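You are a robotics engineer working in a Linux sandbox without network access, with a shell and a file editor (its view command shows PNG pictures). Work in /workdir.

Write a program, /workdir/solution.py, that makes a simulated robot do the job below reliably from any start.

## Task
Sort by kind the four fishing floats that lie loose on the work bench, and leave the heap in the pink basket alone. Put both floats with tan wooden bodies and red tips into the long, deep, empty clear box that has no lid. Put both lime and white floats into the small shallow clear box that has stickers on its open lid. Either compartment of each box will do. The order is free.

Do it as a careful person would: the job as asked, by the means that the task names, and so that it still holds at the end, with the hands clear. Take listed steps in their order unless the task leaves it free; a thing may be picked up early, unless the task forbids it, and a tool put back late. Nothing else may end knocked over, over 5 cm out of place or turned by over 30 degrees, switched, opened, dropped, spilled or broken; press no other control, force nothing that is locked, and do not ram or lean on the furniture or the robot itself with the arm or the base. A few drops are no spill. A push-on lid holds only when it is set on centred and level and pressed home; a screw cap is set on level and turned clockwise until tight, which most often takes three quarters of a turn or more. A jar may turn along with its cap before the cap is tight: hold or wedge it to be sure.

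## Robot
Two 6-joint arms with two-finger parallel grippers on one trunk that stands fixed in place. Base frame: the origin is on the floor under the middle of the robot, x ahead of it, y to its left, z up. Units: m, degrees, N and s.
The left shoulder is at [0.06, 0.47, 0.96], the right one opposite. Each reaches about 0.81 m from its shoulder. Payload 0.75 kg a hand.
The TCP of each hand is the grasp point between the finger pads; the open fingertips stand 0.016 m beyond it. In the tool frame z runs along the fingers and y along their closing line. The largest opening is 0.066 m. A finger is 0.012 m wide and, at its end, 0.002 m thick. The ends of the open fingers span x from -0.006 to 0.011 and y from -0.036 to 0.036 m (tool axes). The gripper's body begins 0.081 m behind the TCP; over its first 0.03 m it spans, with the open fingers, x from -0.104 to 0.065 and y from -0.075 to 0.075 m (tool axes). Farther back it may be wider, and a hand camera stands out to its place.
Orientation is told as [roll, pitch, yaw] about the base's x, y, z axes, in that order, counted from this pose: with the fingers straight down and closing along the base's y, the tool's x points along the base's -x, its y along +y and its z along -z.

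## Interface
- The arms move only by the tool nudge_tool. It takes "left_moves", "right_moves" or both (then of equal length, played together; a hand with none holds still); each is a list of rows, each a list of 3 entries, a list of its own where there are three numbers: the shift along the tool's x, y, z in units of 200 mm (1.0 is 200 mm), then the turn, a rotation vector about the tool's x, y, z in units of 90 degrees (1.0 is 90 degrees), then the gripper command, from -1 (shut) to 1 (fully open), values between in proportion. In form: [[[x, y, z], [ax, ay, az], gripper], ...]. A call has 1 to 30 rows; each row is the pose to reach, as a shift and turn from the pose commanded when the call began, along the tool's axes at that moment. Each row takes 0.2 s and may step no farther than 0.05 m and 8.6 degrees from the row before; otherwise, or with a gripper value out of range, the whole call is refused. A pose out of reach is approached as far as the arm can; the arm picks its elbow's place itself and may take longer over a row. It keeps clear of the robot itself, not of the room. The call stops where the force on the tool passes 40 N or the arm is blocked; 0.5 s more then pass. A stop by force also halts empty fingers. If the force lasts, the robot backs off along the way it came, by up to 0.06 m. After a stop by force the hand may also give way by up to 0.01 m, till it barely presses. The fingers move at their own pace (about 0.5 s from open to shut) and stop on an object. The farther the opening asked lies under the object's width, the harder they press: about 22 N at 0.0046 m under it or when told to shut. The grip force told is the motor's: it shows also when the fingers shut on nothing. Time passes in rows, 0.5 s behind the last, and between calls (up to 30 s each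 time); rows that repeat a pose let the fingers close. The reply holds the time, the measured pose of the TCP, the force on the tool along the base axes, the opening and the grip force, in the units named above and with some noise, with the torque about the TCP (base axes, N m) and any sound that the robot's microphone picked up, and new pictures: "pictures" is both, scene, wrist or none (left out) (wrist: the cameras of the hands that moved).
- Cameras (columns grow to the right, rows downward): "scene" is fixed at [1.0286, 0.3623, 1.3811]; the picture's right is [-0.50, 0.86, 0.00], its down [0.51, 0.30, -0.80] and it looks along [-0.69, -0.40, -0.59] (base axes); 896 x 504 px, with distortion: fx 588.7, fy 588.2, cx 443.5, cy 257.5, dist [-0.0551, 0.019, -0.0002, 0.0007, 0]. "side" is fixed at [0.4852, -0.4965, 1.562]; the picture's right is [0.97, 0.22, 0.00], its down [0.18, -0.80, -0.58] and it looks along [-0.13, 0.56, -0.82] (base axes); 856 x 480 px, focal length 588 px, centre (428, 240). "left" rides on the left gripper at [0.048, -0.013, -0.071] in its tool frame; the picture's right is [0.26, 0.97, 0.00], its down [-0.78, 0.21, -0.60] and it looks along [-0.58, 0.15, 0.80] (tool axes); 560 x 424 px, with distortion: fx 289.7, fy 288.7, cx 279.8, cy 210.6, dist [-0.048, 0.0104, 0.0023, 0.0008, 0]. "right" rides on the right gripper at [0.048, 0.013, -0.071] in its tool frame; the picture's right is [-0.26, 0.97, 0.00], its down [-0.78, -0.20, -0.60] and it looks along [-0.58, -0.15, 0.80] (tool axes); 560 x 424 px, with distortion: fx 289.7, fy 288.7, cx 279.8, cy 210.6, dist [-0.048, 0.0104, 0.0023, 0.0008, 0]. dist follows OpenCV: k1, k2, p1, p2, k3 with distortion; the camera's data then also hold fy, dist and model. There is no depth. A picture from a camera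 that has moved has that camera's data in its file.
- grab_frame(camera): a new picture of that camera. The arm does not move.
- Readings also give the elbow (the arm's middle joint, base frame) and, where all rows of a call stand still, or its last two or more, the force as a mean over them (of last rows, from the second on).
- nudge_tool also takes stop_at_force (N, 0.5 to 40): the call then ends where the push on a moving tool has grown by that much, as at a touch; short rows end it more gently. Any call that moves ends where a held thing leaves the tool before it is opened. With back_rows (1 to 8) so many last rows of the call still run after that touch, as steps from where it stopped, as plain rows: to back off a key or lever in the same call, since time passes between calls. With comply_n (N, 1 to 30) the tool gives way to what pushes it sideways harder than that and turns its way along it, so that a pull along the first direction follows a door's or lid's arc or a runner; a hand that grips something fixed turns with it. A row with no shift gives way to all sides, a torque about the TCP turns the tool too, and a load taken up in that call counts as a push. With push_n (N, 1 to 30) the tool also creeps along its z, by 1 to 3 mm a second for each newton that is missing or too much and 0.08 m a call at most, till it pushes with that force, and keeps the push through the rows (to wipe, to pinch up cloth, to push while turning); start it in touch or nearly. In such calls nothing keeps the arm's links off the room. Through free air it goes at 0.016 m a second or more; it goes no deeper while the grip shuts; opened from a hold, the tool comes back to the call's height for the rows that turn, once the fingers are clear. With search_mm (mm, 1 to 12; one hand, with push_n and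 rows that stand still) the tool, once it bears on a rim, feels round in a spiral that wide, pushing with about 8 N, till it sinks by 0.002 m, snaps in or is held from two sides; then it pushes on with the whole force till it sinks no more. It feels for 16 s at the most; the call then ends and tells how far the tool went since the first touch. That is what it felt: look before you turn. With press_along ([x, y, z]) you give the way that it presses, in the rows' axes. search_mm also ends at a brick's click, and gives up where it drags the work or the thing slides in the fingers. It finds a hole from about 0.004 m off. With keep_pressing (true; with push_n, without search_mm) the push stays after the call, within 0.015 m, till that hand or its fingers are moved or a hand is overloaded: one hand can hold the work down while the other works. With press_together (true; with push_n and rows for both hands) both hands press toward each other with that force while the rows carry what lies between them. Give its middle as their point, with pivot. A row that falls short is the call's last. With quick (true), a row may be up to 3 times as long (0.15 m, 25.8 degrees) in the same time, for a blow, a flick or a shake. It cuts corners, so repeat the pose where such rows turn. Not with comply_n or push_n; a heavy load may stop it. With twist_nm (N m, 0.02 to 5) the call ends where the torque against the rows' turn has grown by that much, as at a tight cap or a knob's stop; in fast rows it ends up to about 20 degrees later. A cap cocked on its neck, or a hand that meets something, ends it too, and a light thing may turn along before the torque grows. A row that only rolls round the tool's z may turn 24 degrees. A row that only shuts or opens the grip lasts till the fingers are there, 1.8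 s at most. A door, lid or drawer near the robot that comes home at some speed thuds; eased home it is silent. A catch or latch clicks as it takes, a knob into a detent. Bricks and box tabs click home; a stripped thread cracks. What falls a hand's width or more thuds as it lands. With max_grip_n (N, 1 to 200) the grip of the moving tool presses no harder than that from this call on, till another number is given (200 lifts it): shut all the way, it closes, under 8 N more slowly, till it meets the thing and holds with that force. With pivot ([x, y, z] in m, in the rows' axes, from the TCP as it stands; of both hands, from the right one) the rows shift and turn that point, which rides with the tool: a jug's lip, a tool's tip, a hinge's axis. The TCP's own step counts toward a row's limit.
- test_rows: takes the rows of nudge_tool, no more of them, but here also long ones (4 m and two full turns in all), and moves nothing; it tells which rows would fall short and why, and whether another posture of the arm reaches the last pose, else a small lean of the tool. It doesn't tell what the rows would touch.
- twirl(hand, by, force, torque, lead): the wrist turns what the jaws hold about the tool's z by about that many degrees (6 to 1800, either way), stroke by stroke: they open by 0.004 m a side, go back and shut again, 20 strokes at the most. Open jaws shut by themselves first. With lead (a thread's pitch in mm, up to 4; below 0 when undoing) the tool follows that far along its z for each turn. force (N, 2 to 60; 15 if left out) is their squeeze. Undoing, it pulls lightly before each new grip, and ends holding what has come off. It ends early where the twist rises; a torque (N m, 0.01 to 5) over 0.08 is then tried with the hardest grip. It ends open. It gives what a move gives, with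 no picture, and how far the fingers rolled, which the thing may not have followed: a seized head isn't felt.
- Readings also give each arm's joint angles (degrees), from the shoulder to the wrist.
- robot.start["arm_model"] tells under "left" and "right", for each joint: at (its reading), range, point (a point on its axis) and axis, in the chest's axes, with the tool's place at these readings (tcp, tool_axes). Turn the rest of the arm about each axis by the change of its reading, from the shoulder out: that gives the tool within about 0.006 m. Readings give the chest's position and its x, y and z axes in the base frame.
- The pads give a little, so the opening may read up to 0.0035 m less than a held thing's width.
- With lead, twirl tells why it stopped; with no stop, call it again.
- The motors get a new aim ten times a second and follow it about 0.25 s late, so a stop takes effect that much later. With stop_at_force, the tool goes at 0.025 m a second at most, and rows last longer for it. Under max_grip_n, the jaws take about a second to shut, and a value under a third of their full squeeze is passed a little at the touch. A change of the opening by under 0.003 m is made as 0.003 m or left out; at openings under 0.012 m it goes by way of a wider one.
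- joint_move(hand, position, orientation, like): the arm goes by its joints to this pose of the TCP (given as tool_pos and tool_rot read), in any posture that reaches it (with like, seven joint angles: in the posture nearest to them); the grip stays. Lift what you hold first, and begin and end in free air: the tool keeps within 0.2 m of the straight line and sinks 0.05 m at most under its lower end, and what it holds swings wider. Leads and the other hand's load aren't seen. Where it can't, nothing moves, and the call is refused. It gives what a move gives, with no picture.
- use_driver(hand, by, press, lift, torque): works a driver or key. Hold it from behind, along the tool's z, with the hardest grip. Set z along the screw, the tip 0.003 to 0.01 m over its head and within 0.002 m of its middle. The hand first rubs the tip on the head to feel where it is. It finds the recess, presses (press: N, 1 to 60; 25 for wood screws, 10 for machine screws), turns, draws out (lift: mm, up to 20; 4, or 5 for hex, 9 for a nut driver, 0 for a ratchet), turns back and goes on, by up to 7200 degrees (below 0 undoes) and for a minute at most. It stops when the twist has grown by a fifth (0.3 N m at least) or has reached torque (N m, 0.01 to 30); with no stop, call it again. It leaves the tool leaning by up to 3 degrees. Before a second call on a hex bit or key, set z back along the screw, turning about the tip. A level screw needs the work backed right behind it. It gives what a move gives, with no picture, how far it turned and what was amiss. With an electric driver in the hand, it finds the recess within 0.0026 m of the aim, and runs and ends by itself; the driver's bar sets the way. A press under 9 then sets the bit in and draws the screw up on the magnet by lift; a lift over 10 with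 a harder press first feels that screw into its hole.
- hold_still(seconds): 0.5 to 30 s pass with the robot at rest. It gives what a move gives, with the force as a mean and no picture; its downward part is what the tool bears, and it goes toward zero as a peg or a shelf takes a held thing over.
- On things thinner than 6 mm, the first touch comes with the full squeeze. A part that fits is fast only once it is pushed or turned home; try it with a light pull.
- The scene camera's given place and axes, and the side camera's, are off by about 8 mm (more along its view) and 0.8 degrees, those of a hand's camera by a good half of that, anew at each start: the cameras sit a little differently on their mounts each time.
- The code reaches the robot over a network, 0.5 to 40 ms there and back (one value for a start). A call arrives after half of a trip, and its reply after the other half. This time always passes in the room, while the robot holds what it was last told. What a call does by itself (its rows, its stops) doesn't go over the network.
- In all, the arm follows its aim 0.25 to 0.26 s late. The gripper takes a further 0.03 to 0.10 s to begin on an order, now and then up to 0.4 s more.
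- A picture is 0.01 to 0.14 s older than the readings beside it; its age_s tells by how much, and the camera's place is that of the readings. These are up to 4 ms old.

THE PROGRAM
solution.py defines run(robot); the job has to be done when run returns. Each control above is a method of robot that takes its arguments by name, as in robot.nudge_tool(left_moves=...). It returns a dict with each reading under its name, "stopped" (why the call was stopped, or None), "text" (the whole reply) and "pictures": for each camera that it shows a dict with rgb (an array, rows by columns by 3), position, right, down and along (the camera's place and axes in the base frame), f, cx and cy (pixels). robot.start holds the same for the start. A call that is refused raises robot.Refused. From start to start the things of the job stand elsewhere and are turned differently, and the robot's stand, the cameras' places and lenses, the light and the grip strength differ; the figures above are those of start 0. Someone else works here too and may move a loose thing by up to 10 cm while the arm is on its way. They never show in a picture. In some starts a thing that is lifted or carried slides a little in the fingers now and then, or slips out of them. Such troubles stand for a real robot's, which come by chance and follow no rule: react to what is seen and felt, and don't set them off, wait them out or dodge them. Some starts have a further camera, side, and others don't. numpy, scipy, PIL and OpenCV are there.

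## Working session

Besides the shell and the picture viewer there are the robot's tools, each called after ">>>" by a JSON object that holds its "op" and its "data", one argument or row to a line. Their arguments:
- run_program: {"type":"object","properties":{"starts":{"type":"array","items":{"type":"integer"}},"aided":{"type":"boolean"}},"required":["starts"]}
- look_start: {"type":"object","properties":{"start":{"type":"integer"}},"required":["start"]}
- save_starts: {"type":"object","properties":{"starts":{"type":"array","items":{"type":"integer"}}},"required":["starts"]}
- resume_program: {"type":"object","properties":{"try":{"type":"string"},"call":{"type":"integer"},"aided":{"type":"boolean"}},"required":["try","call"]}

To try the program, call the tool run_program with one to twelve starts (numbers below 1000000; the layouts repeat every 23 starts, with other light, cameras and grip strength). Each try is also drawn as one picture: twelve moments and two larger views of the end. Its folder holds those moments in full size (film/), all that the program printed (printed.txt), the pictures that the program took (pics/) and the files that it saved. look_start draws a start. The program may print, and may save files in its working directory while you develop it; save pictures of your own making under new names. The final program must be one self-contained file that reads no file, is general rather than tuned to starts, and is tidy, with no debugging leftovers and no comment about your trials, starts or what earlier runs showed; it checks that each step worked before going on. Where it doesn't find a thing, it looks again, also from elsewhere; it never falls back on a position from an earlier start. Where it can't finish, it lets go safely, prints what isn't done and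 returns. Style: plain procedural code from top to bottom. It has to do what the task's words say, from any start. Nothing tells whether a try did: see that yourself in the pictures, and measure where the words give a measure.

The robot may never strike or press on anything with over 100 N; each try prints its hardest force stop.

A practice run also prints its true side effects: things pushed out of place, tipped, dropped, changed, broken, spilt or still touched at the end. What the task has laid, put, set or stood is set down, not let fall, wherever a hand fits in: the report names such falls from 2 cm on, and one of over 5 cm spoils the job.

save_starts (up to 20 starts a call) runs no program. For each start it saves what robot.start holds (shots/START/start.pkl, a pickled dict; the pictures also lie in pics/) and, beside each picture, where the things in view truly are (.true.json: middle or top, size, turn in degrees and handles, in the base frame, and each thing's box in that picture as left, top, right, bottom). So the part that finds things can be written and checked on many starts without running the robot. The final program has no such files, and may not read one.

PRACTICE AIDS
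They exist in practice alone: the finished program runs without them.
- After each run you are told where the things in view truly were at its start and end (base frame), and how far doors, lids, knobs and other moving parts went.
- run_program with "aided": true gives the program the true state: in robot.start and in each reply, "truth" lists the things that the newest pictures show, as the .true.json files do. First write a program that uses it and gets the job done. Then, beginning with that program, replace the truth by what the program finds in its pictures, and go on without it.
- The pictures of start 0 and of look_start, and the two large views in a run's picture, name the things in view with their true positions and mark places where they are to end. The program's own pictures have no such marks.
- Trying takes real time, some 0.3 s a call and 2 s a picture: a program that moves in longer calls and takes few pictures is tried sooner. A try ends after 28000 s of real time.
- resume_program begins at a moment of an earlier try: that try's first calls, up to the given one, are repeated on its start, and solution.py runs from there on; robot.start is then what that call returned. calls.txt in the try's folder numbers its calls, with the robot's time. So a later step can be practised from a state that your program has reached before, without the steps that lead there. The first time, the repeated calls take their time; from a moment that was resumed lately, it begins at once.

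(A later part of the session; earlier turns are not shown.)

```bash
    """The image's values at any array of pixel positions."""
    flat = pixels.reshape(-1, 2).astype(np.float32)
    padded = np.vstack([flat, np.zeros((-len(flat) % 1024, 2), np.float32)]).reshape(-1, 1024, 2)
    values = cv2.remap(image, padded, None, cv2.INTER_LINEAR, borderValue=(outside,) * 4)
    return values.reshape((-1,) + image.shape[2:])[:len(flat)].reshape(pixels.shape[:-1] + image.shape[2:])


def displaced(camera, change):
    """A camera shifted by change[:3] and turned about itself by change[3:]."""
    return dict(camera, position=camera["position"] + change[:3], axes=turn_by(change[3:]) @ camera["axes"])


def seen_from(camera, origin, axes):
    """A camera expressed in another frame."""
    return dict(camera, position=(camera["position"] - origin) @ axes, axes=axes.T @ camera["axes"])


def make_shot(world, name, picture):
    """A picture with its camera as told: in the base frame if fixed, in the tool frame if on a hand."""
    rgb = picture["rgb"].astype(np.float32)
    told = Rotation.from_matrix(np.array([picture["right"], picture["down"], picture["along"]]).T)
    camera = {
        "position": np.array(picture["position"], float),
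        "axes": told.as_matrix(),
        "focal": np.array([picture["f"], picture.get("fy", picture["f"])]),
        "centre": np.array([picture["cx"], picture["cy"]]),
        "dist": np.array(picture.get("dist", np.zeros(5)), float),
    }
    shot = {
        "name": name,
        "camera": camera,
        "grey": cv2.GaussianBlur(rgb.mean(2), (0, 0), 0.6),
        "chroma": np.dstack([rgb[..., 1] - rgb[..., 2], rgb[..., 0] - rgb[..., 1]]),
        "clear": np.ones(rgb.shape[:2], np.float32),
    }
    if name in HANDS:
        shot["camera"] = seen_from(camera, *read_pose(world["reading"], name))
        shot["joints"] = read_joints(world, name)
        shot["opening"] = world["reading"][name + "_width"]
    return shot


def mounted_camera(world, shot, x):
    """A shot's camera, corrected for how it sits on its mount."""
    return displaced(shot["camera"], x[world["slot"][shot["name"]][-6:]])


def camera_of(world, shot, x=None):
    """A shot's camera in the base frame, with all corrections."""
    x = world["x"] if x is None else x
    camera = mounted_camera(world, shot, x)
    if shot["name"] in HANDS:
        tcp, axes, _ = forward(world, shot["name"], shot["joints"] + x[world["slot"][shot["name"]][:6]])
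        camera = dict(camera, position=tcp + axes @ camera["position"], axes=axes @ camera["axes"])
    return displaced(camera, x[world["slot"]["play"]])


def mask_fingers(world, shot):
    """Mark what the hand's own fingers hide in its picture."""
    camera = mounted_camera(world, shot, world["x"])
    for section in (np.linspace(0.016, -0.02, 5), np.linspace(-0.02, -0.037, 4), np.linspace(-0.037, -0.08, 12)):
        for finger in finger_points(shot["opening"], section):
            local = (finger - camera["position"]) @ camera["axes"]
            local = local[local[:, 2] > 0.004]
            pixels = local[:, :2] / local[:, 2:] * camera["focal"] + camera["centre"]
            cv2.fillConvexPoly(shot["clear"], cv2.convexHull(pixels.astype(np.int32)), 0)


def plan_view(camera, area, height, cell):
    """A level grid over an area, and the pixels that show it."""
    xs, ys = np.arange(area[0], area[1], cell), np.arange(area[2], area[3], cell)
    grid = np.stack(np.broadcast_arrays(xs[None, :], ys[:, None], height), -1)
    return grid, project(camera, grid)


def around(point, radius):
    return point[0] - radius, point[0] + radius, point[1] - radius, point[1] + radius


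# ------------------------------------------------------------------ fitting outlines to pictures

def cut_up(lines, length):
    """Lines cut into short pieces: their middles, and their spans from end to end."""
    middles, spans = [], []
    for a, b in np.array(lines, float):
        count = max(1, round(np.linalg.norm(b - a) / length))
        middles += [a + (b - a) * (k + 0.5) / count for k in range(count)]
        spans += [(b - a) / count] * count
    return np.array(middles), np.array(spans)


def rim_outline(box):
    """The top edges of a box's walls, divider and lid."""
    x, y = BOXES[box]["half"] - WALL / 2
    z, corner = BOXES[box]["height"] - 0.0005, 0.005
    lines = [((0, corner - y, z - 0.001), (0, y - corner, z - 0.001))]
    frames = [(-y, y)]
    if BOXES[box]["lid"]:
        frames.append((BOXES[box]["lid"][0] + WALL / 2, BOXES[box]["lid"][1] - WALL / 2))
    for y0, y1 in frames:
        lines += [((corner - x, side, z), (x - corner, side, z)) for side in (y0, y1)]
        lines += [((side, y0 + corner, z), (side, y1 - corner, z)) for side in (-x, x)]
    return cut_up(lines, 0.011)


def finger_outline(opening):
    """The fingers' edges in their hand's picture, running so that the finger is always on one side."""
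    lines = []
    for side in (-1, 1):
        corners = ((FINGER_OUTLINE + [0, opening / 2, 0]) * [1, side, 1])[::side]
        lines += [(a + 0.07 * (b - a), b - 0.07 * (b - a)) for a, b in zip(corners, corners[1:])]
    return cut_up(lines, 0.004)


def ridge_strength(middle, one_side, other_side):
    """How clearly, from 0 to 1, a line stands out bright from both its sides."""
    least = np.log((middle + 25) / (np.maximum(one_side, other_side) + 25))
    most = np.log((middle + 25) / (np.minimum(one_side, other_side) + 25))
    edge = np.tanh(np.maximum(most + 2 * np.minimum(least, 0), 0) / 0.15) * (least > -0.02)
    return np.nan_to_num(0.75 * np.tanh(np.maximum(least, 0) / 0.07) + 0.25 * edge) * (middle > 70)


def cross_cuts(shot, camera, middles, spans, reach, rim):
    """Across each piece of an outline, how much the picture looks like a rim, or like a finger's edge.

    Gives the pieces' pixels, their normals, the step in pixels between samples, and the strengths.
    """
    pixels = project(camera, middles)
    along = project(camera, middles + spans / 2) - project(camera, middles - spans / 2)
    normals = unit(along[:, ::-1] * [-1, 1])
    distance = np.linalg.norm(middles - camera["position"], axis=1)
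    step = np.maximum(0.5, 0.00055 * camera["focal"][0] / distance) if rim else np.full(len(middles), 0.6)
    half = int(min(200, np.max(reach / step))) + 10
    across = (np.arange(-half, half + 1) * step[:, None])[:, :, None, None] * normals[:, None, None]
    spots = pixels[:, None, None] + across + np.linspace(-0.4, 0.4, 5)[:, None] * along[:, None, None]
    grey = sample(shot["grey"], spots, np.nan).mean(2)
    before, after = grey[:, :-8], grey[:, 8:]
    if rim:
        strength = ridge_strength(grey[:, 4:-4], before, after)
    else:
        rise = np.maximum(grey[:, 2:-6] - grey[:, 6:-2], 0) / np.maximum(np.maximum(before, after), 40)
        strength = np.nan_to_num(np.tanh(rise / 0.35) * np.clip((110 - np.minimum(before, after)) / 30, 0, 1))
    return pixels, normals, step, strength


def align_outline(world, shot, camera, outline, cov, rim=True):
    """The camera, within covariance cov of the given one, in which an outline fits the picture best."""
    rng, information = world["rng"], np.linalg.inv(cov)
    change, left_over = np.zeros(6), cov
    height, width = shot["grey"].shape
    for blurs in ((9, 6, 4, 3, 2, 1.2, 0.6), (3, 2, 1.2, 0.6), (2, 1.2, 0.6)):
        now = displaced(camera, change)
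        pixels = project(now, outline[0])
        near = (pixels > -30).all(1) & (pixels < [width + 30, height + 30]).all(1)
        if near.sum() < 6:
            break
        middles, spans = outline[0][near], outline[1][near]
        normals = cross_cuts(shot, now, middles, spans, 0, rim)[1]
        jacobian = slopes(lambda d: (project(displaced(now, d), middles) * normals).sum(1), np.zeros(6), range(6))[1]
        reach = 3 * np.sqrt(((jacobian @ left_over) * jacobian).sum(1))
        _, _, step, strength = cross_cuts(shot, now, middles, spans, reach, rim)
        jacobian /= step[:, None]
        stiffness, half = jacobian.T @ jacobian / len(middles), strength.shape[1] // 2
        tries = rng.multivariate_normal(np.zeros(6), left_over, 8000, method="cholesky")
        for blur in np.repeat(blurs, 2):
            soft = gaussian_filter1d(maximum_filter1d(strength, 2 * int(blur) + 1, axis=1), max(0.7, 0.7 * blur), axis=1)
            soft[:, [0, -1]] = 0
            index = np.clip(np.rint(tries @ jacobian.T).astype(int) + half, 0, 2 * half)
            total = tries + change
            score = soft[np.arange(len(middles)), index].sum(1) - ((total @ information) * total).sum(1) / 2
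            best = tries[np.argsort(-score)[:70]]
            jitter = np.linalg.inv(4 * information + stiffness * 4 / blur ** 2)
            tries = np.vstack([best, np.repeat(best, 20, 0) + rng.multivariate_normal(np.zeros(6), jitter, 1400, method="cholesky")])
        change = change + best[0]
        left_over = np.linalg.inv(2 * information + stiffness / 4)
    return displaced(camera, change)


def trace_outline(shot, camera, outline, rim=True):
    """The places where the picture bears out an aligned outline, and how much of it should show."""
    in_view = sample(shot["clear"], project(camera, outline[0])) > 0.99
    trace = {"expected": int(in_view.sum()), "count": 0, "score": 0.0, "crossed": 0}
    if not in_view.any():
        return trace
    middles, spans = outline[0][in_view], outline[1][in_view]
    pixels, normals, step, strength = cross_cuts(shot, camera, middles, spans, 0, rim)
    strength = strength[:, 2:-2]
    peak = strength.max(1)
    weight = np.maximum(strength - peak[:, None] / 2, 0)
    offset = weight @ np.arange(-4, 5) / (weight.sum(1) + 1e-9)
    good = (peak > 0.3) & (np.abs(offset) < 3)
    lengthwise = np.abs(unit(spans)[:, 0]) > 0.7
    trace.update(count=int(good.sum()), score=float(peak[good].sum()),
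                 crossed=int(min((good & lengthwise).sum(), (good & ~lengthwise).sum())),
                 middles=middles[good], normals=normals[good], noise=2 * step[good],
                 pixels=(pixels + normals * (offset * step)[:, None])[good])
    return trace


def trace_misfit(trace, camera):
    return ((project(camera, trace["middles"]) - trace["pixels"]) * trace["normals"]).sum(1) / trace["noise"]


def calibrate_mount(world, shots):
    """Find how a hand's camera sits from the open fingers, which stand out in the mean of its pictures."""
    hand = shots[0]["name"]
    shot = dict(shots[0], grey=np.mean([s["grey"] for s in shots], 0))
    outline = finger_outline(shot["opening"])
    camera = align_outline(world, shot, shot["camera"], outline, np.diag(ARM_SPREAD[6:] ** 2), rim=False)
    trace = trace_outline(shot, camera, outline, rim=False)
    if trace["count"] < 0.7 * len(outline[0]):
        return False
    absorb(world, lambda x: trace_misfit(trace, mounted_camera(world, shot, x)), [hand])
    return True


# ------------------------------------------------------------------ finding the boxes

def box_camera(world, shot, box, x=None):
    return seen_from(camera_of(world, shot, x), *box_pose(world, box, x))


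def sticker_strength(shot, camera):
    """How clearly, from 0 to 3, the stickers show on the lid; the camera is in the box's frame."""
    ring = level(np.arange(8) * np.pi / 4 + 0.4) * [0.022, 0.014, 0]
    inner = sample(shot["grey"], project(camera, STICKERS[:, None] + 0.22 * ring), np.nan).mean(1)
    outer = np.median(sample(shot["grey"], project(camera, STICKERS[:, None] + ring), np.nan), 1)
    return float(np.nan_to_num(np.tanh(np.maximum(np.log((inner + 25) / (outer + 25)), 0) / 0.1)).sum())


def match_box(world, shot, box, camera, cov):
    camera = align_outline(world, shot, camera, rim_outline(box), cov)
    trace = trace_outline(shot, camera, rim_outline(box))
    if BOXES[box]["lid"]:
        trace["score"] += 3 * sticker_strength(shot, camera)
    return trace


def match_known_box(world, shot, box):
    """Trace a box where it is expected, searching as widely as the estimates leave open."""
    camera = box_camera(world, shot, box)

    def change(x):
        other = box_camera(world, shot, box, x)
        return np.r_[other["position"], turn_of(other["axes"] @ camera["axes"].T)]

    slots = np.concatenate([world["slot"][name] for name in (shot["name"], box, "play")])
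    jacobian = slopes(change, world["x"], slots)[1]
    return match_box(world, shot, box, camera, 2 * jacobian @ world["cov"][np.ix_(slots, slots)] @ jacobian.T)


def box_guesses(shot, camera, box, area):
    """The few poses (x, y, yaw) in an area at which the most of a box's rim lies on bright lines."""
    cell, bins = 0.0015, 12
    margin = 0.15
    wide = (area[0] - margin, area[1] + margin, area[2] - margin, area[3] + margin)
    grid, pixels = plan_view(camera, wide, BENCH + BOXES[box]["height"], cell)
    grain = cell * camera["focal"][0] / max(camera["position"][2] - BENCH, 0.05)
    top = sample(cv2.GaussianBlur(shot["grey"], (0, 0), 0.25 * grain), pixels)
    clear = cv2.erode(sample(shot["clear"], pixels), np.ones((5, 5)))
    ridges = []
    for direction in level(np.arange(bins) * np.pi / bins)[:, :2]:
        def strip(shift):
            spots = 8 + np.linspace(-3.5, 3.5, 15)[:, None] * direction + shift * direction[::-1] * [-1, 1]
            kernel = np.prod(np.maximum(1 - np.abs(np.dstack(np.meshgrid(range(17), range(17)))[:, :, None] - spots), 0), 3)
            return cv2.filter2D(top, -1, kernel.mean(2))
        ridge = ridge_strength(strip(0), strip(-2.4), strip(2.4)) * clear
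        ridges.append(cv2.GaussianBlur(cv2.dilate(ridge.astype(np.float32), np.ones((4, 4))), (0, 0), 1)[::2, ::2].copy())
    middles, spans = rim_outline(box)
    rim = round(margin / cell / 2)
    rows, columns = ridges[0].shape[0] - 2 * rim, ridges[0].shape[1] - 2 * rim
    guesses = []
    for yaw in np.arange(0, 360 if BOXES[box]["lid"] else 180, 3) * DEG:
        cells = np.rint(middles @ turn_by(UP * yaw).T / (2 * cell)).astype(int) + rim
        kinds = np.rint((heading(spans) + yaw) / np.pi * bins).astype(int) % bins
        score = np.zeros((rows, columns), np.float32)
        for (i, j, _), k in zip(cells, kinds):
            score += ridges[k][j:j + rows, i:i + columns]
        j, i = np.unravel_index(score.argmax(), score.shape)
        guesses.append((score[j, i], np.r_[grid[2 * (j + rim), 2 * (i + rim), :2], yaw]))
    chosen = []
    for _, pose in sorted(guesses, key=lambda guess: -guess[0]):
        if all(np.hypot(*(pose - other)[:2]) > 0.02 or abs(np.sin(pose[2] - other[2])) > 0.2 for other in chosen):
            chosen.append(pose)
    return chosen[:4]


def search_box(world, shot, box, area):
    """The best trace of a box anywhere in an area, with the pose that it was found from."""
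    camera = camera_of(world, shot)
    best = None
    for pose in box_guesses(shot, camera, box, area):
        local = seen_from(camera, np.r_[pose[:2], BENCH], turn_by(UP * pose[2]))
        swing = np.r_[np.cross(UP, local["position"]), UP] * 2 * DEG
        cov = np.diag(np.r_[0.003, 0.003, 0.004, [0.2 * DEG] * 3] ** 2) + np.outer(swing, swing)
        trace = dict(match_box(world, shot, box, local, cov), pose=pose)
        if best is None or trace["score"] > best["score"]:
            best = trace
    return best


def is_whole_box(box, trace):
    """Whether a trace is good enough to tell by itself where a box stands."""
    return trace["score"] > 0.5 * len(rim_outline(box)[0]) and trace["count"] > 0.7 * trace["expected"]


def bears_out(trace):
    """Whether a trace confirms a box at the place where it was expected."""
    return trace["count"] >= max(10, 0.6 * trace["expected"]) and trace["crossed"] >= 2


def absorb_box(world, shot, box, trace):
    if "pose" in trace:
        forget(world, box, trace["pose"])
        world["found"].add(box)
    absorb(world, lambda x: trace_misfit(trace, box_camera(world, shot, box, x)), [shot["name"], box, "play"])


def observe_box(world, shot, box, search):
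    """Update a box from a shot; with search, look around for it if it isn't plainly in its place."""
    known = box in world["found"]
    trace = match_known_box(world, shot, box) if known else None
    if search and not (known and trace["count"] > 0.85 * max(trace["expected"], 15)):
        other = search_box(world, shot, box, around(box_pose(world, box)[0], 0.16) if known else WORK_AREA)
        if is_whole_box(box, other) and not (known and other["score"] < 1.15 * trace["score"] + 2):
            trace = other
    if trace is None or not bears_out(trace):
        return False
    absorb_box(world, shot, box, trace)
    return True


# ------------------------------------------------------------------ finding the floats

def float_pattern(kind):
    """Spots on and beside a float: along, across and toward the viewer (m), and their chroma."""
    shape = FLOATS[kind]
    spots, colours = [], []
    for at in np.arange(shape["at"][0] - 5, shape["at"][-1] + 5, 2.0):
        on = shape["at"][0] < at < shape["at"][-1]
        radius = np.interp(at, shape["at"], shape["radius"]) if on else 0.0
        colour = CHROMA[next(name for end, name in shape["bands"] if at < end)] if on else (0, 0)
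        for share in (-0.72, 0, 0.72) if radius > 2.5 else (0,):
            spots.append((at, share * radius, np.sqrt(1 - share ** 2) * radius))
            colours.append(colour)
        for gap in (1.8, 4.5):
            spots += [(at, radius + gap, 0), (at, -radius - gap, 0)]
            colours += [(0, 0), (0, 0)]
    return np.array(spots) / 1000, np.array(colours, np.float32)


def float_likeness(shot, camera, kind, centres, directions):
    """For each pose tried, how well a float's colours correlate with the picture, and how strong they are."""
    spots, colours = float_pattern(kind)
    across = unit(np.cross(camera["position"] - centres, directions))
    frames = np.stack([directions, across, np.cross(directions, across)], 1)
    pixels = project(camera, centres[:, None] + spots @ frames)
    weight = (sample(shot["clear"], pixels) > 0.99)[..., None].astype(np.float32)
    count = weight.sum(1, keepdims=True) + 1e-6
    seen = sample(shot["chroma"], pixels)
    seen = (seen - (seen * weight).sum(1, keepdims=True) / count) * weight
    wanted = (colours - (colours * weight).sum(1, keepdims=True) / count) * weight
    product, power = (seen * wanted).sum((1, 2)), (wanted ** 2).sum((1, 2)) + 1e-6
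    shown = power / ((colours - colours.mean(0)) ** 2).sum()
    likeness = product / np.sqrt(power * ((seen ** 2).sum((1, 2)) + 1e-6))
    return likeness * np.minimum(1, 0.4 + shown) * (0.9 + 0.1 * np.minimum(shown, 1)), product / power


def refine(world, score, tries, spread, rounds, keep=6, brood=15):
    """Random search: the best of tries (rows of parameters), bred with ever smaller changes."""
    for k in range(rounds):
        best = tries[np.argsort(-score(tries))[:keep]]
        changes = world["rng"].normal(size=(len(best) * brood, len(spread))) * spread * 0.65 ** k
        tries = np.vstack([best, np.repeat(best, brood, 0) + changes])
    scores = score(tries)
    return tries[scores.argmax()], float(scores.max())


def fit_lying_float(world, shot, camera, kind, spot):
    """The float of a kind that best explains a patch of colour at spot, lying level at its height."""
    def likeness(tries):
        centres = np.c_[tries[:, :2], np.full(len(tries), spot[2])]
        return float_likeness(shot, camera, kind, centres, level(tries[:, 2]))

    yaws, shifts = (v.ravel() for v in np.meshgrid(np.arange(0, 360, 20) * DEG, [-0.007, -0.002, 0.003, 0.009]))
    tries = np.c_[spot[:2] + shifts[:, None] * level(yaws)[:, :2], yaws]
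    rough = likeness(tries)[0].max()
    if rough < 0.4:
        return {"likeness": rough}
    best, score = refine(world, lambda t: likeness(t)[0], tries, np.array([0.002, 0.002, 8 * DEG]), 6)
    return {"kind": kind, "centre": np.r_[best[:2], spot[2]], "yaw": best[2], "likeness": score,
            "strength": float(likeness(best[None])[1][0])}


def see_floats(world, shot, area):
    """The floats that a shot shows in an area, on the bench or on the floor of a box."""
    camera = camera_of(world, shot)
    grid, pixels = plan_view(camera, area, BENCH + FLOAT_RADIUS, 0.002)
    colour = sample(shot["chroma"], pixels).sum(2) * sample(shot["clear"], pixels)
    patch = cv2.GaussianBlur(colour, (0, 0), 1.5) - cv2.GaussianBlur(colour, (0, 0), 6)
    peaks = np.argwhere((patch == maximum_filter(patch, 9)) & (patch > 10))
    floats = []
    for j, i in sorted(peaks, key=lambda peak: -patch[tuple(peak)])[:40]:
        if any(np.linalg.norm(grid[j, i] - f["centre"]) < 0.01 for f in floats):
            continue
        best = max((fit_lying_float(world, shot, camera, kind, grid[j, i]) for kind in FLOATS),
                   key=lambda f: f["likeness"])
        if best["likeness"] > 0.72 and best["strength"] > 0.12:
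            sight = best["centre"] - camera["position"]
            best["blur"] = sight @ sight / abs(sight[2]) / camera["focal"][0] / best["likeness"] ** 4
            floats.append(best)
    return distinct(floats, 0.011)


def distinct(floats, apart):
    """The floats, without second and less sharp sightings of the same one."""
    kept = []
    for one in sorted(floats, key=lambda f: f["blur"]):
        if all(np.linalg.norm(one["centre"] - other["centre"]) > apart for other in kept):
            kept.append(one)
    return kept


def see_held_float(world, shot, held):
    """How the float lies in the fingers now, in the tool frame; None if the picture doesn't tell."""
    camera = mounted_camera(world, shot, world["x"])
    unmasked = dict(shot, clear=np.ones_like(shot["clear"]))

    def poses(tries):
        centres = np.c_[tries[:, 0], np.zeros(len(tries)), tries[:, 1]]
        return centres, unit(np.c_[np.cos(tries[:, 2]), tries[:, 3], np.sin(tries[:, 2])])

    def score(tries):
        strain = (((tries - expected) / [0.02, 0.008, 60 * DEG, 0.4]) ** 2).sum(1)
        return float_likeness(unmasked, camera, held["kind"], *poses(tries))[0] - 0.05 * strain

    expected = np.array([held["centre"][0], held["centre"][2], np.arctan2(held["axis"][2], held["axis"][0]), 0])
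    spread = np.array([0.005, 0.002, 15 * DEG, 0.05])
    best, likeness = refine(world, score, expected + world["rng"].normal(size=(400, 4)) * spread, spread / 2, 6)
    centres, directions = poses(best[None])
    return dict(held, centre=centres[0], axis=directions[0], likeness=likeness) if likeness > 0.6 else None

E
cat > build.sh <<'E'
#!/bin/bash
cd /workdir; cat src/p[0-9].py > sol.py
if [ "$1" = debug ]; then cat sol.py src/debug.py > solution.py; elif [ "$1" = final ]; then cp sol.py solution.py; fi
E
chmod +x build.sh; ./build.sh
cat > t5.py <<'E'
import sys,time
from util import load
from sol import *
NAMES={'deep':'deep sorting box','shallow':'labelled sorting box'}
for i in range(int(sys.argv[1]),int(sys.argv[2])):
    s,th=load(i)
    for c in('scene','side'):
        w=new_world(s); shot=make_shot(w,c,s['pictures'][c]); out=f'{i:2d} {c:5s}'; t0=time.time()
        for b in BOXES:
            tr=search_box(w,shot,b,WORK_AREA); t=[t for t in th if t['name']==NAMES[b]][0]
            e=tr['pose']-np.r_[t['centre'][:2],t['yaw']*DEG]; ey=wrap(e[2]) if b=='shallow' else wrap(2*e[2])/2
            bad=np.hypot(*e[:2])>.04 or abs(ey)>.1
            out+=' | %s %4.0f/%d n %2d/%2d e %3.0f %4.0f %s%s'%(b[0],tr['score'],len(rim_outline(b)[0]),tr['count'],tr['expected'],np.hypot(*e[:2])*1e3,ey/DEG,'ok' if is_whole_box(b,tr) else '--',' BAD' if bad else '')
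        t1=time.time(); F=see_floats(w,shot,WORK_AREA); out+=' |'
        T=[t for t in th if 'float' in t['name']]
        for f in F:
            d=[np.linalg.norm(f['centre'][:2]-t['centre'][:2]) for t in T]; t=T[np.argmin(d)]
            ok=min(d)<.04 and f['kind'] in t['name']
            out+=' %s%.2f/%.1f%s'%(f['kind'][0],f['likeness'],f['strength'],('' if abs(wrap(f['yaw']-t['yaw']*DEG))<.15 else '(%d)'%(wrap(f['yaw']-t['yaw']*DEG)/DEG)) if ok else '!FALSE%s'%f['centre'][:2].round(2))
        print(out,'' if len(F)==4 else 'N=%d'%len(F),'%.1f %.1f'%(t1-t0,time.time()-t1),flush=True)
E
export OMP_NUM_THREADS=1 OPENBLAS_NUM_THREADS=1; (python3 t5.py 0 20 > o1.txt 2>&1 & python3 t5.py 20 40 > o2.txt 2>&1; wait); cat o1.txt o2.txt
```

```text
 0 scene | d   61/62 n 62/62 e  18    0 ok | s   77/75 n 74/75 e  20    0 ok | w0.91/0.7 w0.88/0.6 l0.90/0.7 l0.89/0.7  2.9 0.3
 0 side  | d   61/62 n 62/62 e   2    0 ok | s   73/75 n 66/75 e   3    0 ok | l0.94/0.8 l0.91/0.7 w0.85/0.6 w0.82/0.6  2.8 0.4
 1 scene | d   53/62 n 62/62 e   3    0 ok | s   61/75 n 58/75 e   5    0 ok | w0.88/0.6 w0.85/0.5 l0.85/0.7 l0.86/0.7  2.8 0.4
 1 side  | d   61/62 n 62/62 e  16    0 ok | s   77/75 n 73/75 e  16    0 ok | l0.87/0.6 w0.82/0.5 w0.85/0.4 l0.88/0.6  2.8 0.4
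 2 scene | d   59/62 n 62/62 e   4    0 ok | s   55/75 n 50/75 e   3    1 -- | w0.89/0.6 w0.87/0.6 l0.87/0.6 l0.88/0.6  2.8 0.4
 2 side  | d   48/62 n 56/62 e  23    0 ok | s   59/75 n 54/75 e  30    1 ok | l0.91/0.7 w0.89/0.7 w0.90/0.6 l0.92/0.7  2.7 0.5
 3 scene | d   57/62 n 60/62 e  16    0 ok | s   70/75 n 71/75 e  17   -1 ok | l0.90/0.7 w0.82/0.5 l0.87/0.7 w0.81/0.5  2.8 0.4
 3 side  | d   41/62 n 49/62 e 572    0 ok BAD | s   79/75 n 75/75 e   1    2 ok | l0.89/0.6 l0.87/0.5 w0.76/0.3 w0.76/0.4  2.8 0.7
 4 scene | d   39/62 n 46/62 e  12   -1 ok | s   60/75 n 57/75 e  17   -1 ok | w0.91/0.7 w0.90/0.7 l0.92/0.8 l0.91/0.8  2.7 0.5
 4 side  | d   61/62 n 62/62 e   7   -1 ok | s   70/75 n 70/75 e  11   -1 ok | w0.92/0.7 w0.89/0.6 l0.90/0.7 l0.79/0.5  2.9 0.2
 5 scene | d   57/62 n 60/62 e  19    0 ok | s   69/75 n 65/71 e  16    1 ok | l0.87/0.7 l0.90/0.6 w0.86/0.5 w0.81/0.1  3.0 0.3
 5 side  | d   56/62 n 62/62 e   6    0 ok | s   73/75 n 67/75 e  11   -2 ok | w0.90/0.7 w0.89/0.7 l0.91/0.8 l0.91/0.8  2.8 0.5
 6 scene | d   39/62 n 55/62 e   5    0 ok | s   64/75 n 62/75 e   5   -1 ok | l0.92/0.7 l0.91/0.7 w0.88/0.6 w0.87/0.6  2.9 0.6
 6 side  | d   57/62 n 62/62 e  10    0 ok | s   76/75 n 72/75 e  17    2 ok | l0.89/0.7 w0.81/0.5 w0.75/0.5 l0.79/0.5  3.0 0.4
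 7 scene | d   46/62 n 54/62 e  11    0 ok | s   64/75 n 58/75 e  12   11 ok BAD | w0.89/0.6 w0.89/0.6 l0.90/0.7 l0.89/0.7  2.8 0.6
 7 side  | d   61/62 n 62/62 e   2    0 ok | s   70/75 n 66/73 e   1    2 ok | l0.92/0.7 l0.90/0.7 w0.85/0.5 w0.84/0.5  2.8 0.4
 8 scene | d   55/62 n 62/62 e   6    0 ok | s   71/75 n 67/75 e  11    0 ok | w0.86/0.6 l0.87/0.8 w0.82/0.5 l0.85/0.7  2.8 0.4
 8 side  | d   41/62 n 54/62 e   7    0 ok | s   72/75 n 70/75 e   5    0 ok | l0.87/0.8 l0.87/0.8 w0.85/0.6 w0.79/0.5  2.8 0.6
 9 scene | d   61/62 n 62/62 e   4    0 ok | s   68/75 n 65/75 e  11    1 ok | w0.89/0.7 w0.90/0.7 l0.88/0.7 l0.80/0.5  2.7 0.5
 9 side  | d   62/62 n 62/62 e   5    0 ok | s   71/75 n 65/75 e   7    1 ok | l0.94/0.7 l0.92/0.7 w0.91/0.6 w0.85/0.5  2.9 0.5
10 scene | d   60/62 n 62/62 e   9    0 ok | s   66/75 n 65/75 e  10    1 ok | l0.88/0.7 w0.86/0.6 w0.86/0.5 l0.89/0.7  3.0 0.7
10 side  | d   57/62 n 62/62 e  11    0 ok | s   68/75 n 63/75 e  13    1 ok | l0.83/0.6 l0.85/0.6 w0.78/0.4 w0.78/0.4  3.0 0.5
11 scene | d   48/62 n 49/62 e  23    3 ok | s   55/75 n 51/75 e  30    1 -- | w0.91/0.7 w0.89/0.6 l0.92/0.8 l0.88/0.7  2.9 0.4
11 side  | d   59/62 n 62/62 e  11    0 ok | s   70/75 n 66/75 e  13    1 ok | w0.90/0.7 l0.91/0.7 l0.86/0.7 w0.82/0.5  3.1 0.4
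12 scene | d   53/62 n 56/62 e  13    1 ok | s   70/75 n 66/75 e  11    2 ok | l0.90/0.6 w0.87/0.5 w0.84/0.5 l0.87/0.6  2.8 0.4
12 side  | d   59/62 n 62/62 e   7    1 ok | s   77/75 n 75/75 e   7    2 ok | w0.82/0.5 l0.85/0.6 w0.80/0.5 l0.82/0.5  2.6 0.4
13 scene | d   57/62 n 62/62 e  14    0 ok | s   54/75 n 55/75 e  19   -1 ok | w0.88/0.6 w0.87/0.6 l0.89/0.7 l0.88/0.6  2.6 0.4
13 side  | d   60/62 n 62/62 e  12    0 ok | s   81/75 n 75/75 e  13   -1 ok | l0.91/0.6 l0.87/0.6 w0.83/0.4 w0.80/0.4  2.6 0.4
14 scene | d   59/62 n 61/62 e   8    0 ok | s   68/75 n 65/75 e  11    0 ok | w0.91/0.7 l0.87/0.7 w0.85/0.5 l0.87/0.6  2.7 0.5
14 side  | d   61/62 n 62/62 e   7    0 ok | s   68/75 n 66/75 e   9    0 ok | l0.90/0.7 l0.89/0.7 w0.86/0.6 N=3 2.8 0.6
15 scene | d   47/62 n 53/62 e 117   -5 ok BAD | s   62/75 n 63/75 e  12    0 ok | w0.88/0.5 w0.88/0.5 l0.89/0.6 l0.87/0.6  2.9 0.4
15 side  | d   60/62 n 62/62 e   6    1 ok | s   69/75 n 66/75 e   4    0 ok | l0.89/0.6 l0.88/0.6 w0.85/0.5 w0.85/0.5  3.2 0.5
16 scene | d   58/62 n 62/62 e  16   -1 ok | s   56/75 n 50/75 e  17    1 -- | w0.88/0.6 w0.85/0.5 l0.87/0.6 l0.84/0.7  3.0 0.5
16 side  | d   39/62 n 54/62 e   6   -1 ok | s   77/75 n 75/75 e   4    1 ok | l0.87/0.6 l0.85/0.6 w0.80/0.4 w0.79/0.4  2.8 0.6
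17 scene | d   60/62 n 62/62 e   5    0 ok | s   71/75 n 66/75 e   6    0 ok | w0.89/0.6 w0.87/0.5 l0.90/0.7 l0.87/0.6  2.6 0.2
17 side  | d   49/62 n 57/62 e  11    0 ok | s   73/75 n 70/75 e  17    0 ok | w0.86/0.6 w0.82/0.5 l0.87/0.7 l0.84/0.7  2.8 0.9
18 scene | d   59/62 n 62/62 e   2    0 ok | s   71/75 n 66/75 e   5    0 ok | l0.92/0.8 l0.90/0.8 w0.87/0.6 w0.82/0.5  2.8 0.4
18 side  | d   60/62 n 62/62 e   4    0 ok | s   69/75 n 66/75 e   4    0 ok | l0.90/0.6 l0.90/0.6 w0.85/0.5 N=3 3.0 0.4
19 scene | d   47/62 n 53/62 e  15    0 ok | s   55/75 n 50/75 e  22   -1 -- | w0.87/0.5 l0.90/0.6 w0.84/0.4 l0.87/0.6  2.8 0.6
19 side  | d   54/62 n 62/62 e   9    0 ok | s   60/75 n 57/75 e   7    2 ok | l0.87/0.6 l0.79/0.5(-150) w0.72/0.4 N=3 2.9 0.4
20 scene | d   58/62 n 60/62 e  20  -12 ok BAD | s   57/75 n 54/75 e  13    2 ok | w0.85/0.6 l0.90/0.8 w0.84/0.6 l0.78/0.6  2.9 0.3
20 side  | d   42/62 n 46/62 e  14    0 ok | s   77/75 n 73/75 e  22    2 ok | l0.95/0.9 w0.89/0.8 w0.89/0.8 l0.91/0.9  2.8 0.5
21 scene | d   52/62 n 54/62 e  18   -2 ok | s   63/75 n 58/75 e  10    0 ok | l0.91/0.7 l0.89/0.6 w0.87/0.5 w0.75/0.3  2.9 0.3
21 side  | d   56/62 n 58/62 e  15    1 ok | s   78/75 n 71/75 e  14    0 ok | w0.92/0.7 l0.90/0.7 w0.90/0.7 l0.87/0.7  2.8 0.4
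22 scene | d   61/62 n 62/62 e   3    1 ok | s   69/75 n 65/75 e   2    3 ok | w0.87/0.6 l0.90/0.7 w0.86/0.6 l0.88/0.7  2.8 0.4
22 side  | d   39/62 n 49/62 e   3    1 ok | s   69/75 n 68/75 e   5    0 ok | l0.90/0.7 l0.91/0.7 w0.86/0.6 w0.79/0.5  2.7 0.7
23 scene | d   60/62 n 62/62 e  20    0 ok | s   69/75 n 66/75 e  25    3 ok | w0.88/0.6 w0.87/0.7 l0.91/0.8 l0.88/0.7  2.8 0.5
23 side  | d   60/62 n 62/62 e   7    0 ok | s   70/75 n 69/75 e   4    0 ok | l0.92/0.7 l0.89/0.6 w0.86/0.5 w0.76/0.3  3.0 0.3
24 scene | d   55/62 n 60/62 e   1    0 ok | s   56/75 n 54/70 e   4    0 ok | l0.92/0.7 l0.91/0.7 w0.86/0.6 w0.80/0.4  2.8 0.4
24 side  | d   52/62 n 57/62 e   8    0 ok | s   77/75 n 72/75 e  11    0 ok | w0.91/0.8 w0.85/0.7 l0.88/0.9 l0.88/0.9  2.8 0.7
25 scene | d   52/62 n 54/62 e  20    0 ok | s   65/75 n 63/75 e  30    1 ok | w0.88/0.6 w0.87/0.6 l0.87/0.7 l0.88/0.7  2.8 0.4
25 side  | d   56/62 n 62/62 e   2    0 ok | s   75/75 n 73/75 e   4    1 ok | w0.86/0.6 w0.84/0.6 l0.84/0.7 l0.88/0.7  2.9 0.4
26 scene | d   52/62 n 56/62 e  14    0 ok | s   66/75 n 66/74 e  13    2 ok | l0.91/0.7 w0.86/0.5 w0.86/0.5 l0.87/0.6  2.9 0.5
26 side  | d   54/62 n 61/62 e  16    0 ok | s   73/75 n 67/75 e  16    2 ok | w0.86/0.6 w0.84/0.6 l0.91/0.7 l0.89/0.7  2.8 0.5
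27 scene | d   54/62 n 57/62 e  13   -1 ok | s   61/75 n 56/75 e  15   -1 ok | w0.89/0.7 l0.90/0.8 w0.87/0.6 l0.90/0.8  2.8 0.3
27 side  | d   61/62 n 62/62 e  12   -1 ok | s   76/75 n 69/75 e  11    2 ok | l0.92/0.8 l0.92/0.7 w0.86/0.5 w0.86/0.5  2.8 0.5
28 scene | d   51/62 n 54/62 e  13    0 ok | s   55/75 n 50/75 e  18   -2 -- | w0.86/0.6 w0.89/0.6 l0.87/0.7 l0.88/0.7  2.8 0.3
28 side  | d   48/62 n 55/62 e  11    0 ok | s   70/75 n 66/75 e  15    1 ok | w0.91/0.8 w0.91/0.7 l0.94/0.8 l0.93/0.9  2.8 0.5
29 scene | d   54/62 n 56/62 e   6    0 ok | s   69/75 n 67/75 e   6    2 ok | w0.87/0.6 l0.89/0.7 w0.85/0.5 l0.86/0.6  2.7 0.5
29 side  | d   38/62 n 45/62 e 604   54 ok BAD | s   63/75 n 61/75 e  26    2 ok | l0.89/0.7 w0.84/0.6 w0.80/0.6 l0.87/0.7  2.8 0.9
30 scene | d   60/62 n 62/62 e   5    0 ok | s   71/75 n 71/75 e   5   -1 ok | w0.90/0.6 w0.86/0.6 l0.89/0.1 l0.90/0.7  2.8 0.5
30 side  | d   49/62 n 56/62 e   2    0 ok | s   73/75 n 71/75 e   3   -1 ok | w0.90/0.7 w0.90/0.7 l0.90/0.8 l0.89/0.7  2.7 0.5
31 scene | d   46/62 n 49/62 e   4    0 ok | s   47/75 n 52/75 e   6 -180 -- BAD | l0.92/0.7 l0.90/0.7 w0.88/0.5 w0.84/0.6  2.7 0.3
31 side  | d   59/62 n 62/62 e   3    0 ok | s   74/75 n 69/75 e   5    3 ok | w0.90/0.7 w0.86/0.6 l0.89/0.8 l0.84/0.7  2.8 0.4
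32 scene | d   57/62 n 59/62 e  11    0 ok | s   71/75 n 67/75 e  11    1 ok | l0.91/0.7 w0.91/0.6 l0.91/0.7 w0.87/0.6  3.0 0.3
32 side  | d   54/62 n 60/62 e  14    0 ok | s   51/75 n 48/75 e  15    1 -- | w0.88/0.6 l0.90/0.7 w0.85/0.6 l0.87/0.7  2.8 0.6
33 scene | d   49/62 n 54/62 e   9    0 ok | s   59/75 n 60/75 e  14    1 ok | w0.84/0.7 l0.89/0.8 w0.85/0.6 l0.89/0.7  2.5 0.3
33 side  | d   55/62 n 61/62 e  25    0 ok | s   62/75 n 58/75 e  30    1 ok | l0.82/0.1 l0.85/0.5 w0.80/0.4 w0.78/0.4  2.7 0.4
34 scene | d   60/62 n 62/62 e  19    0 ok | s   64/75 n 61/75 e  25    1 ok | w0.87/0.6 l0.87/0.6 l0.89/0.6 w0.83/0.5  2.8 0.4
34 side  | d   41/62 n 55/62 e  16    0 ok | s   62/75 n 59/75 e  16    1 ok | l0.89/0.5 l0.88/0.6 w0.82/0.4 w0.79/0.4  2.7 0.6
35 scene | d   54/62 n 61/62 e  14    1 ok | s   77/75 n 75/75 e  20    2 ok | w0.85/0.6 w0.85/0.6 l0.87/0.7 l0.84/0.6  2.9 0.4
35 side  | d   60/62 n 62/62 e   5    1 ok | s   66/75 n 64/75 e   5    2 ok | l0.88/0.5 l0.88/0.5 w0.77/0.3 w0.74/0.4  2.9 0.4
36 scene | d   58/62 n 62/62 e  21    0 ok | s   62/75 n 62/75 e  24   -1 ok | l0.88/0.7 w0.84/0.5 w0.84/0.5 l0.87/0.6  2.8 0.3
36 side  | d   52/62 n 59/62 e  18    0 ok | s   60/75 n 61/75 e  24   -1 ok | w0.87/0.6 w0.88/0.6 l0.89/0.7 l0.89/0.6  2.8 0.6
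37 scene | d   59/62 n 62/62 e   8    0 ok | s   61/75 n 61/75 e  13    0 ok | w0.91/0.7 w0.87/0.5 l0.87/0.7 l0.88/0.7  2.7 0.3
37 side  | d   51/62 n 60/62 e  17    0 ok | s   63/75 n 64/75 e  18    0 ok | w0.87/0.6 l0.90/0.8 l0.88/0.8 w0.78/0.5  2.7 1.0
38 scene | d   50/62 n 54/62 e  36    1 ok | s   62/75 n 60/75 e  33    0 ok | l0.88/0.6 l0.88/0.6 w0.84/0.4 w0.82/0.4  2.7 0.4
38 side  | d   61/62 n 62/62 e   6   -2 ok | s   76/75 n 73/75 e   2    0 ok | w0.86/0.6 l0.89/0.8 w0.87/0.7 l0.90/0.8  2.8 0.8
39 scene | d   61/62 n 62/62 e   1    0 ok | s   79/75 n 75/75 e   6    1 ok | w0.89/0.6 w0.84/0.5 l0.86/0.6 l0.84/0.6  2.8 0.3
39 side  | d   58/62 n 62/62 e  14    0 ok | s   79/75 n 75/75 e  15    1 ok | w0.82/0.5 l0.84/0.6 l0.81/0.5 w0.77/0.4  2.8 0.4
```

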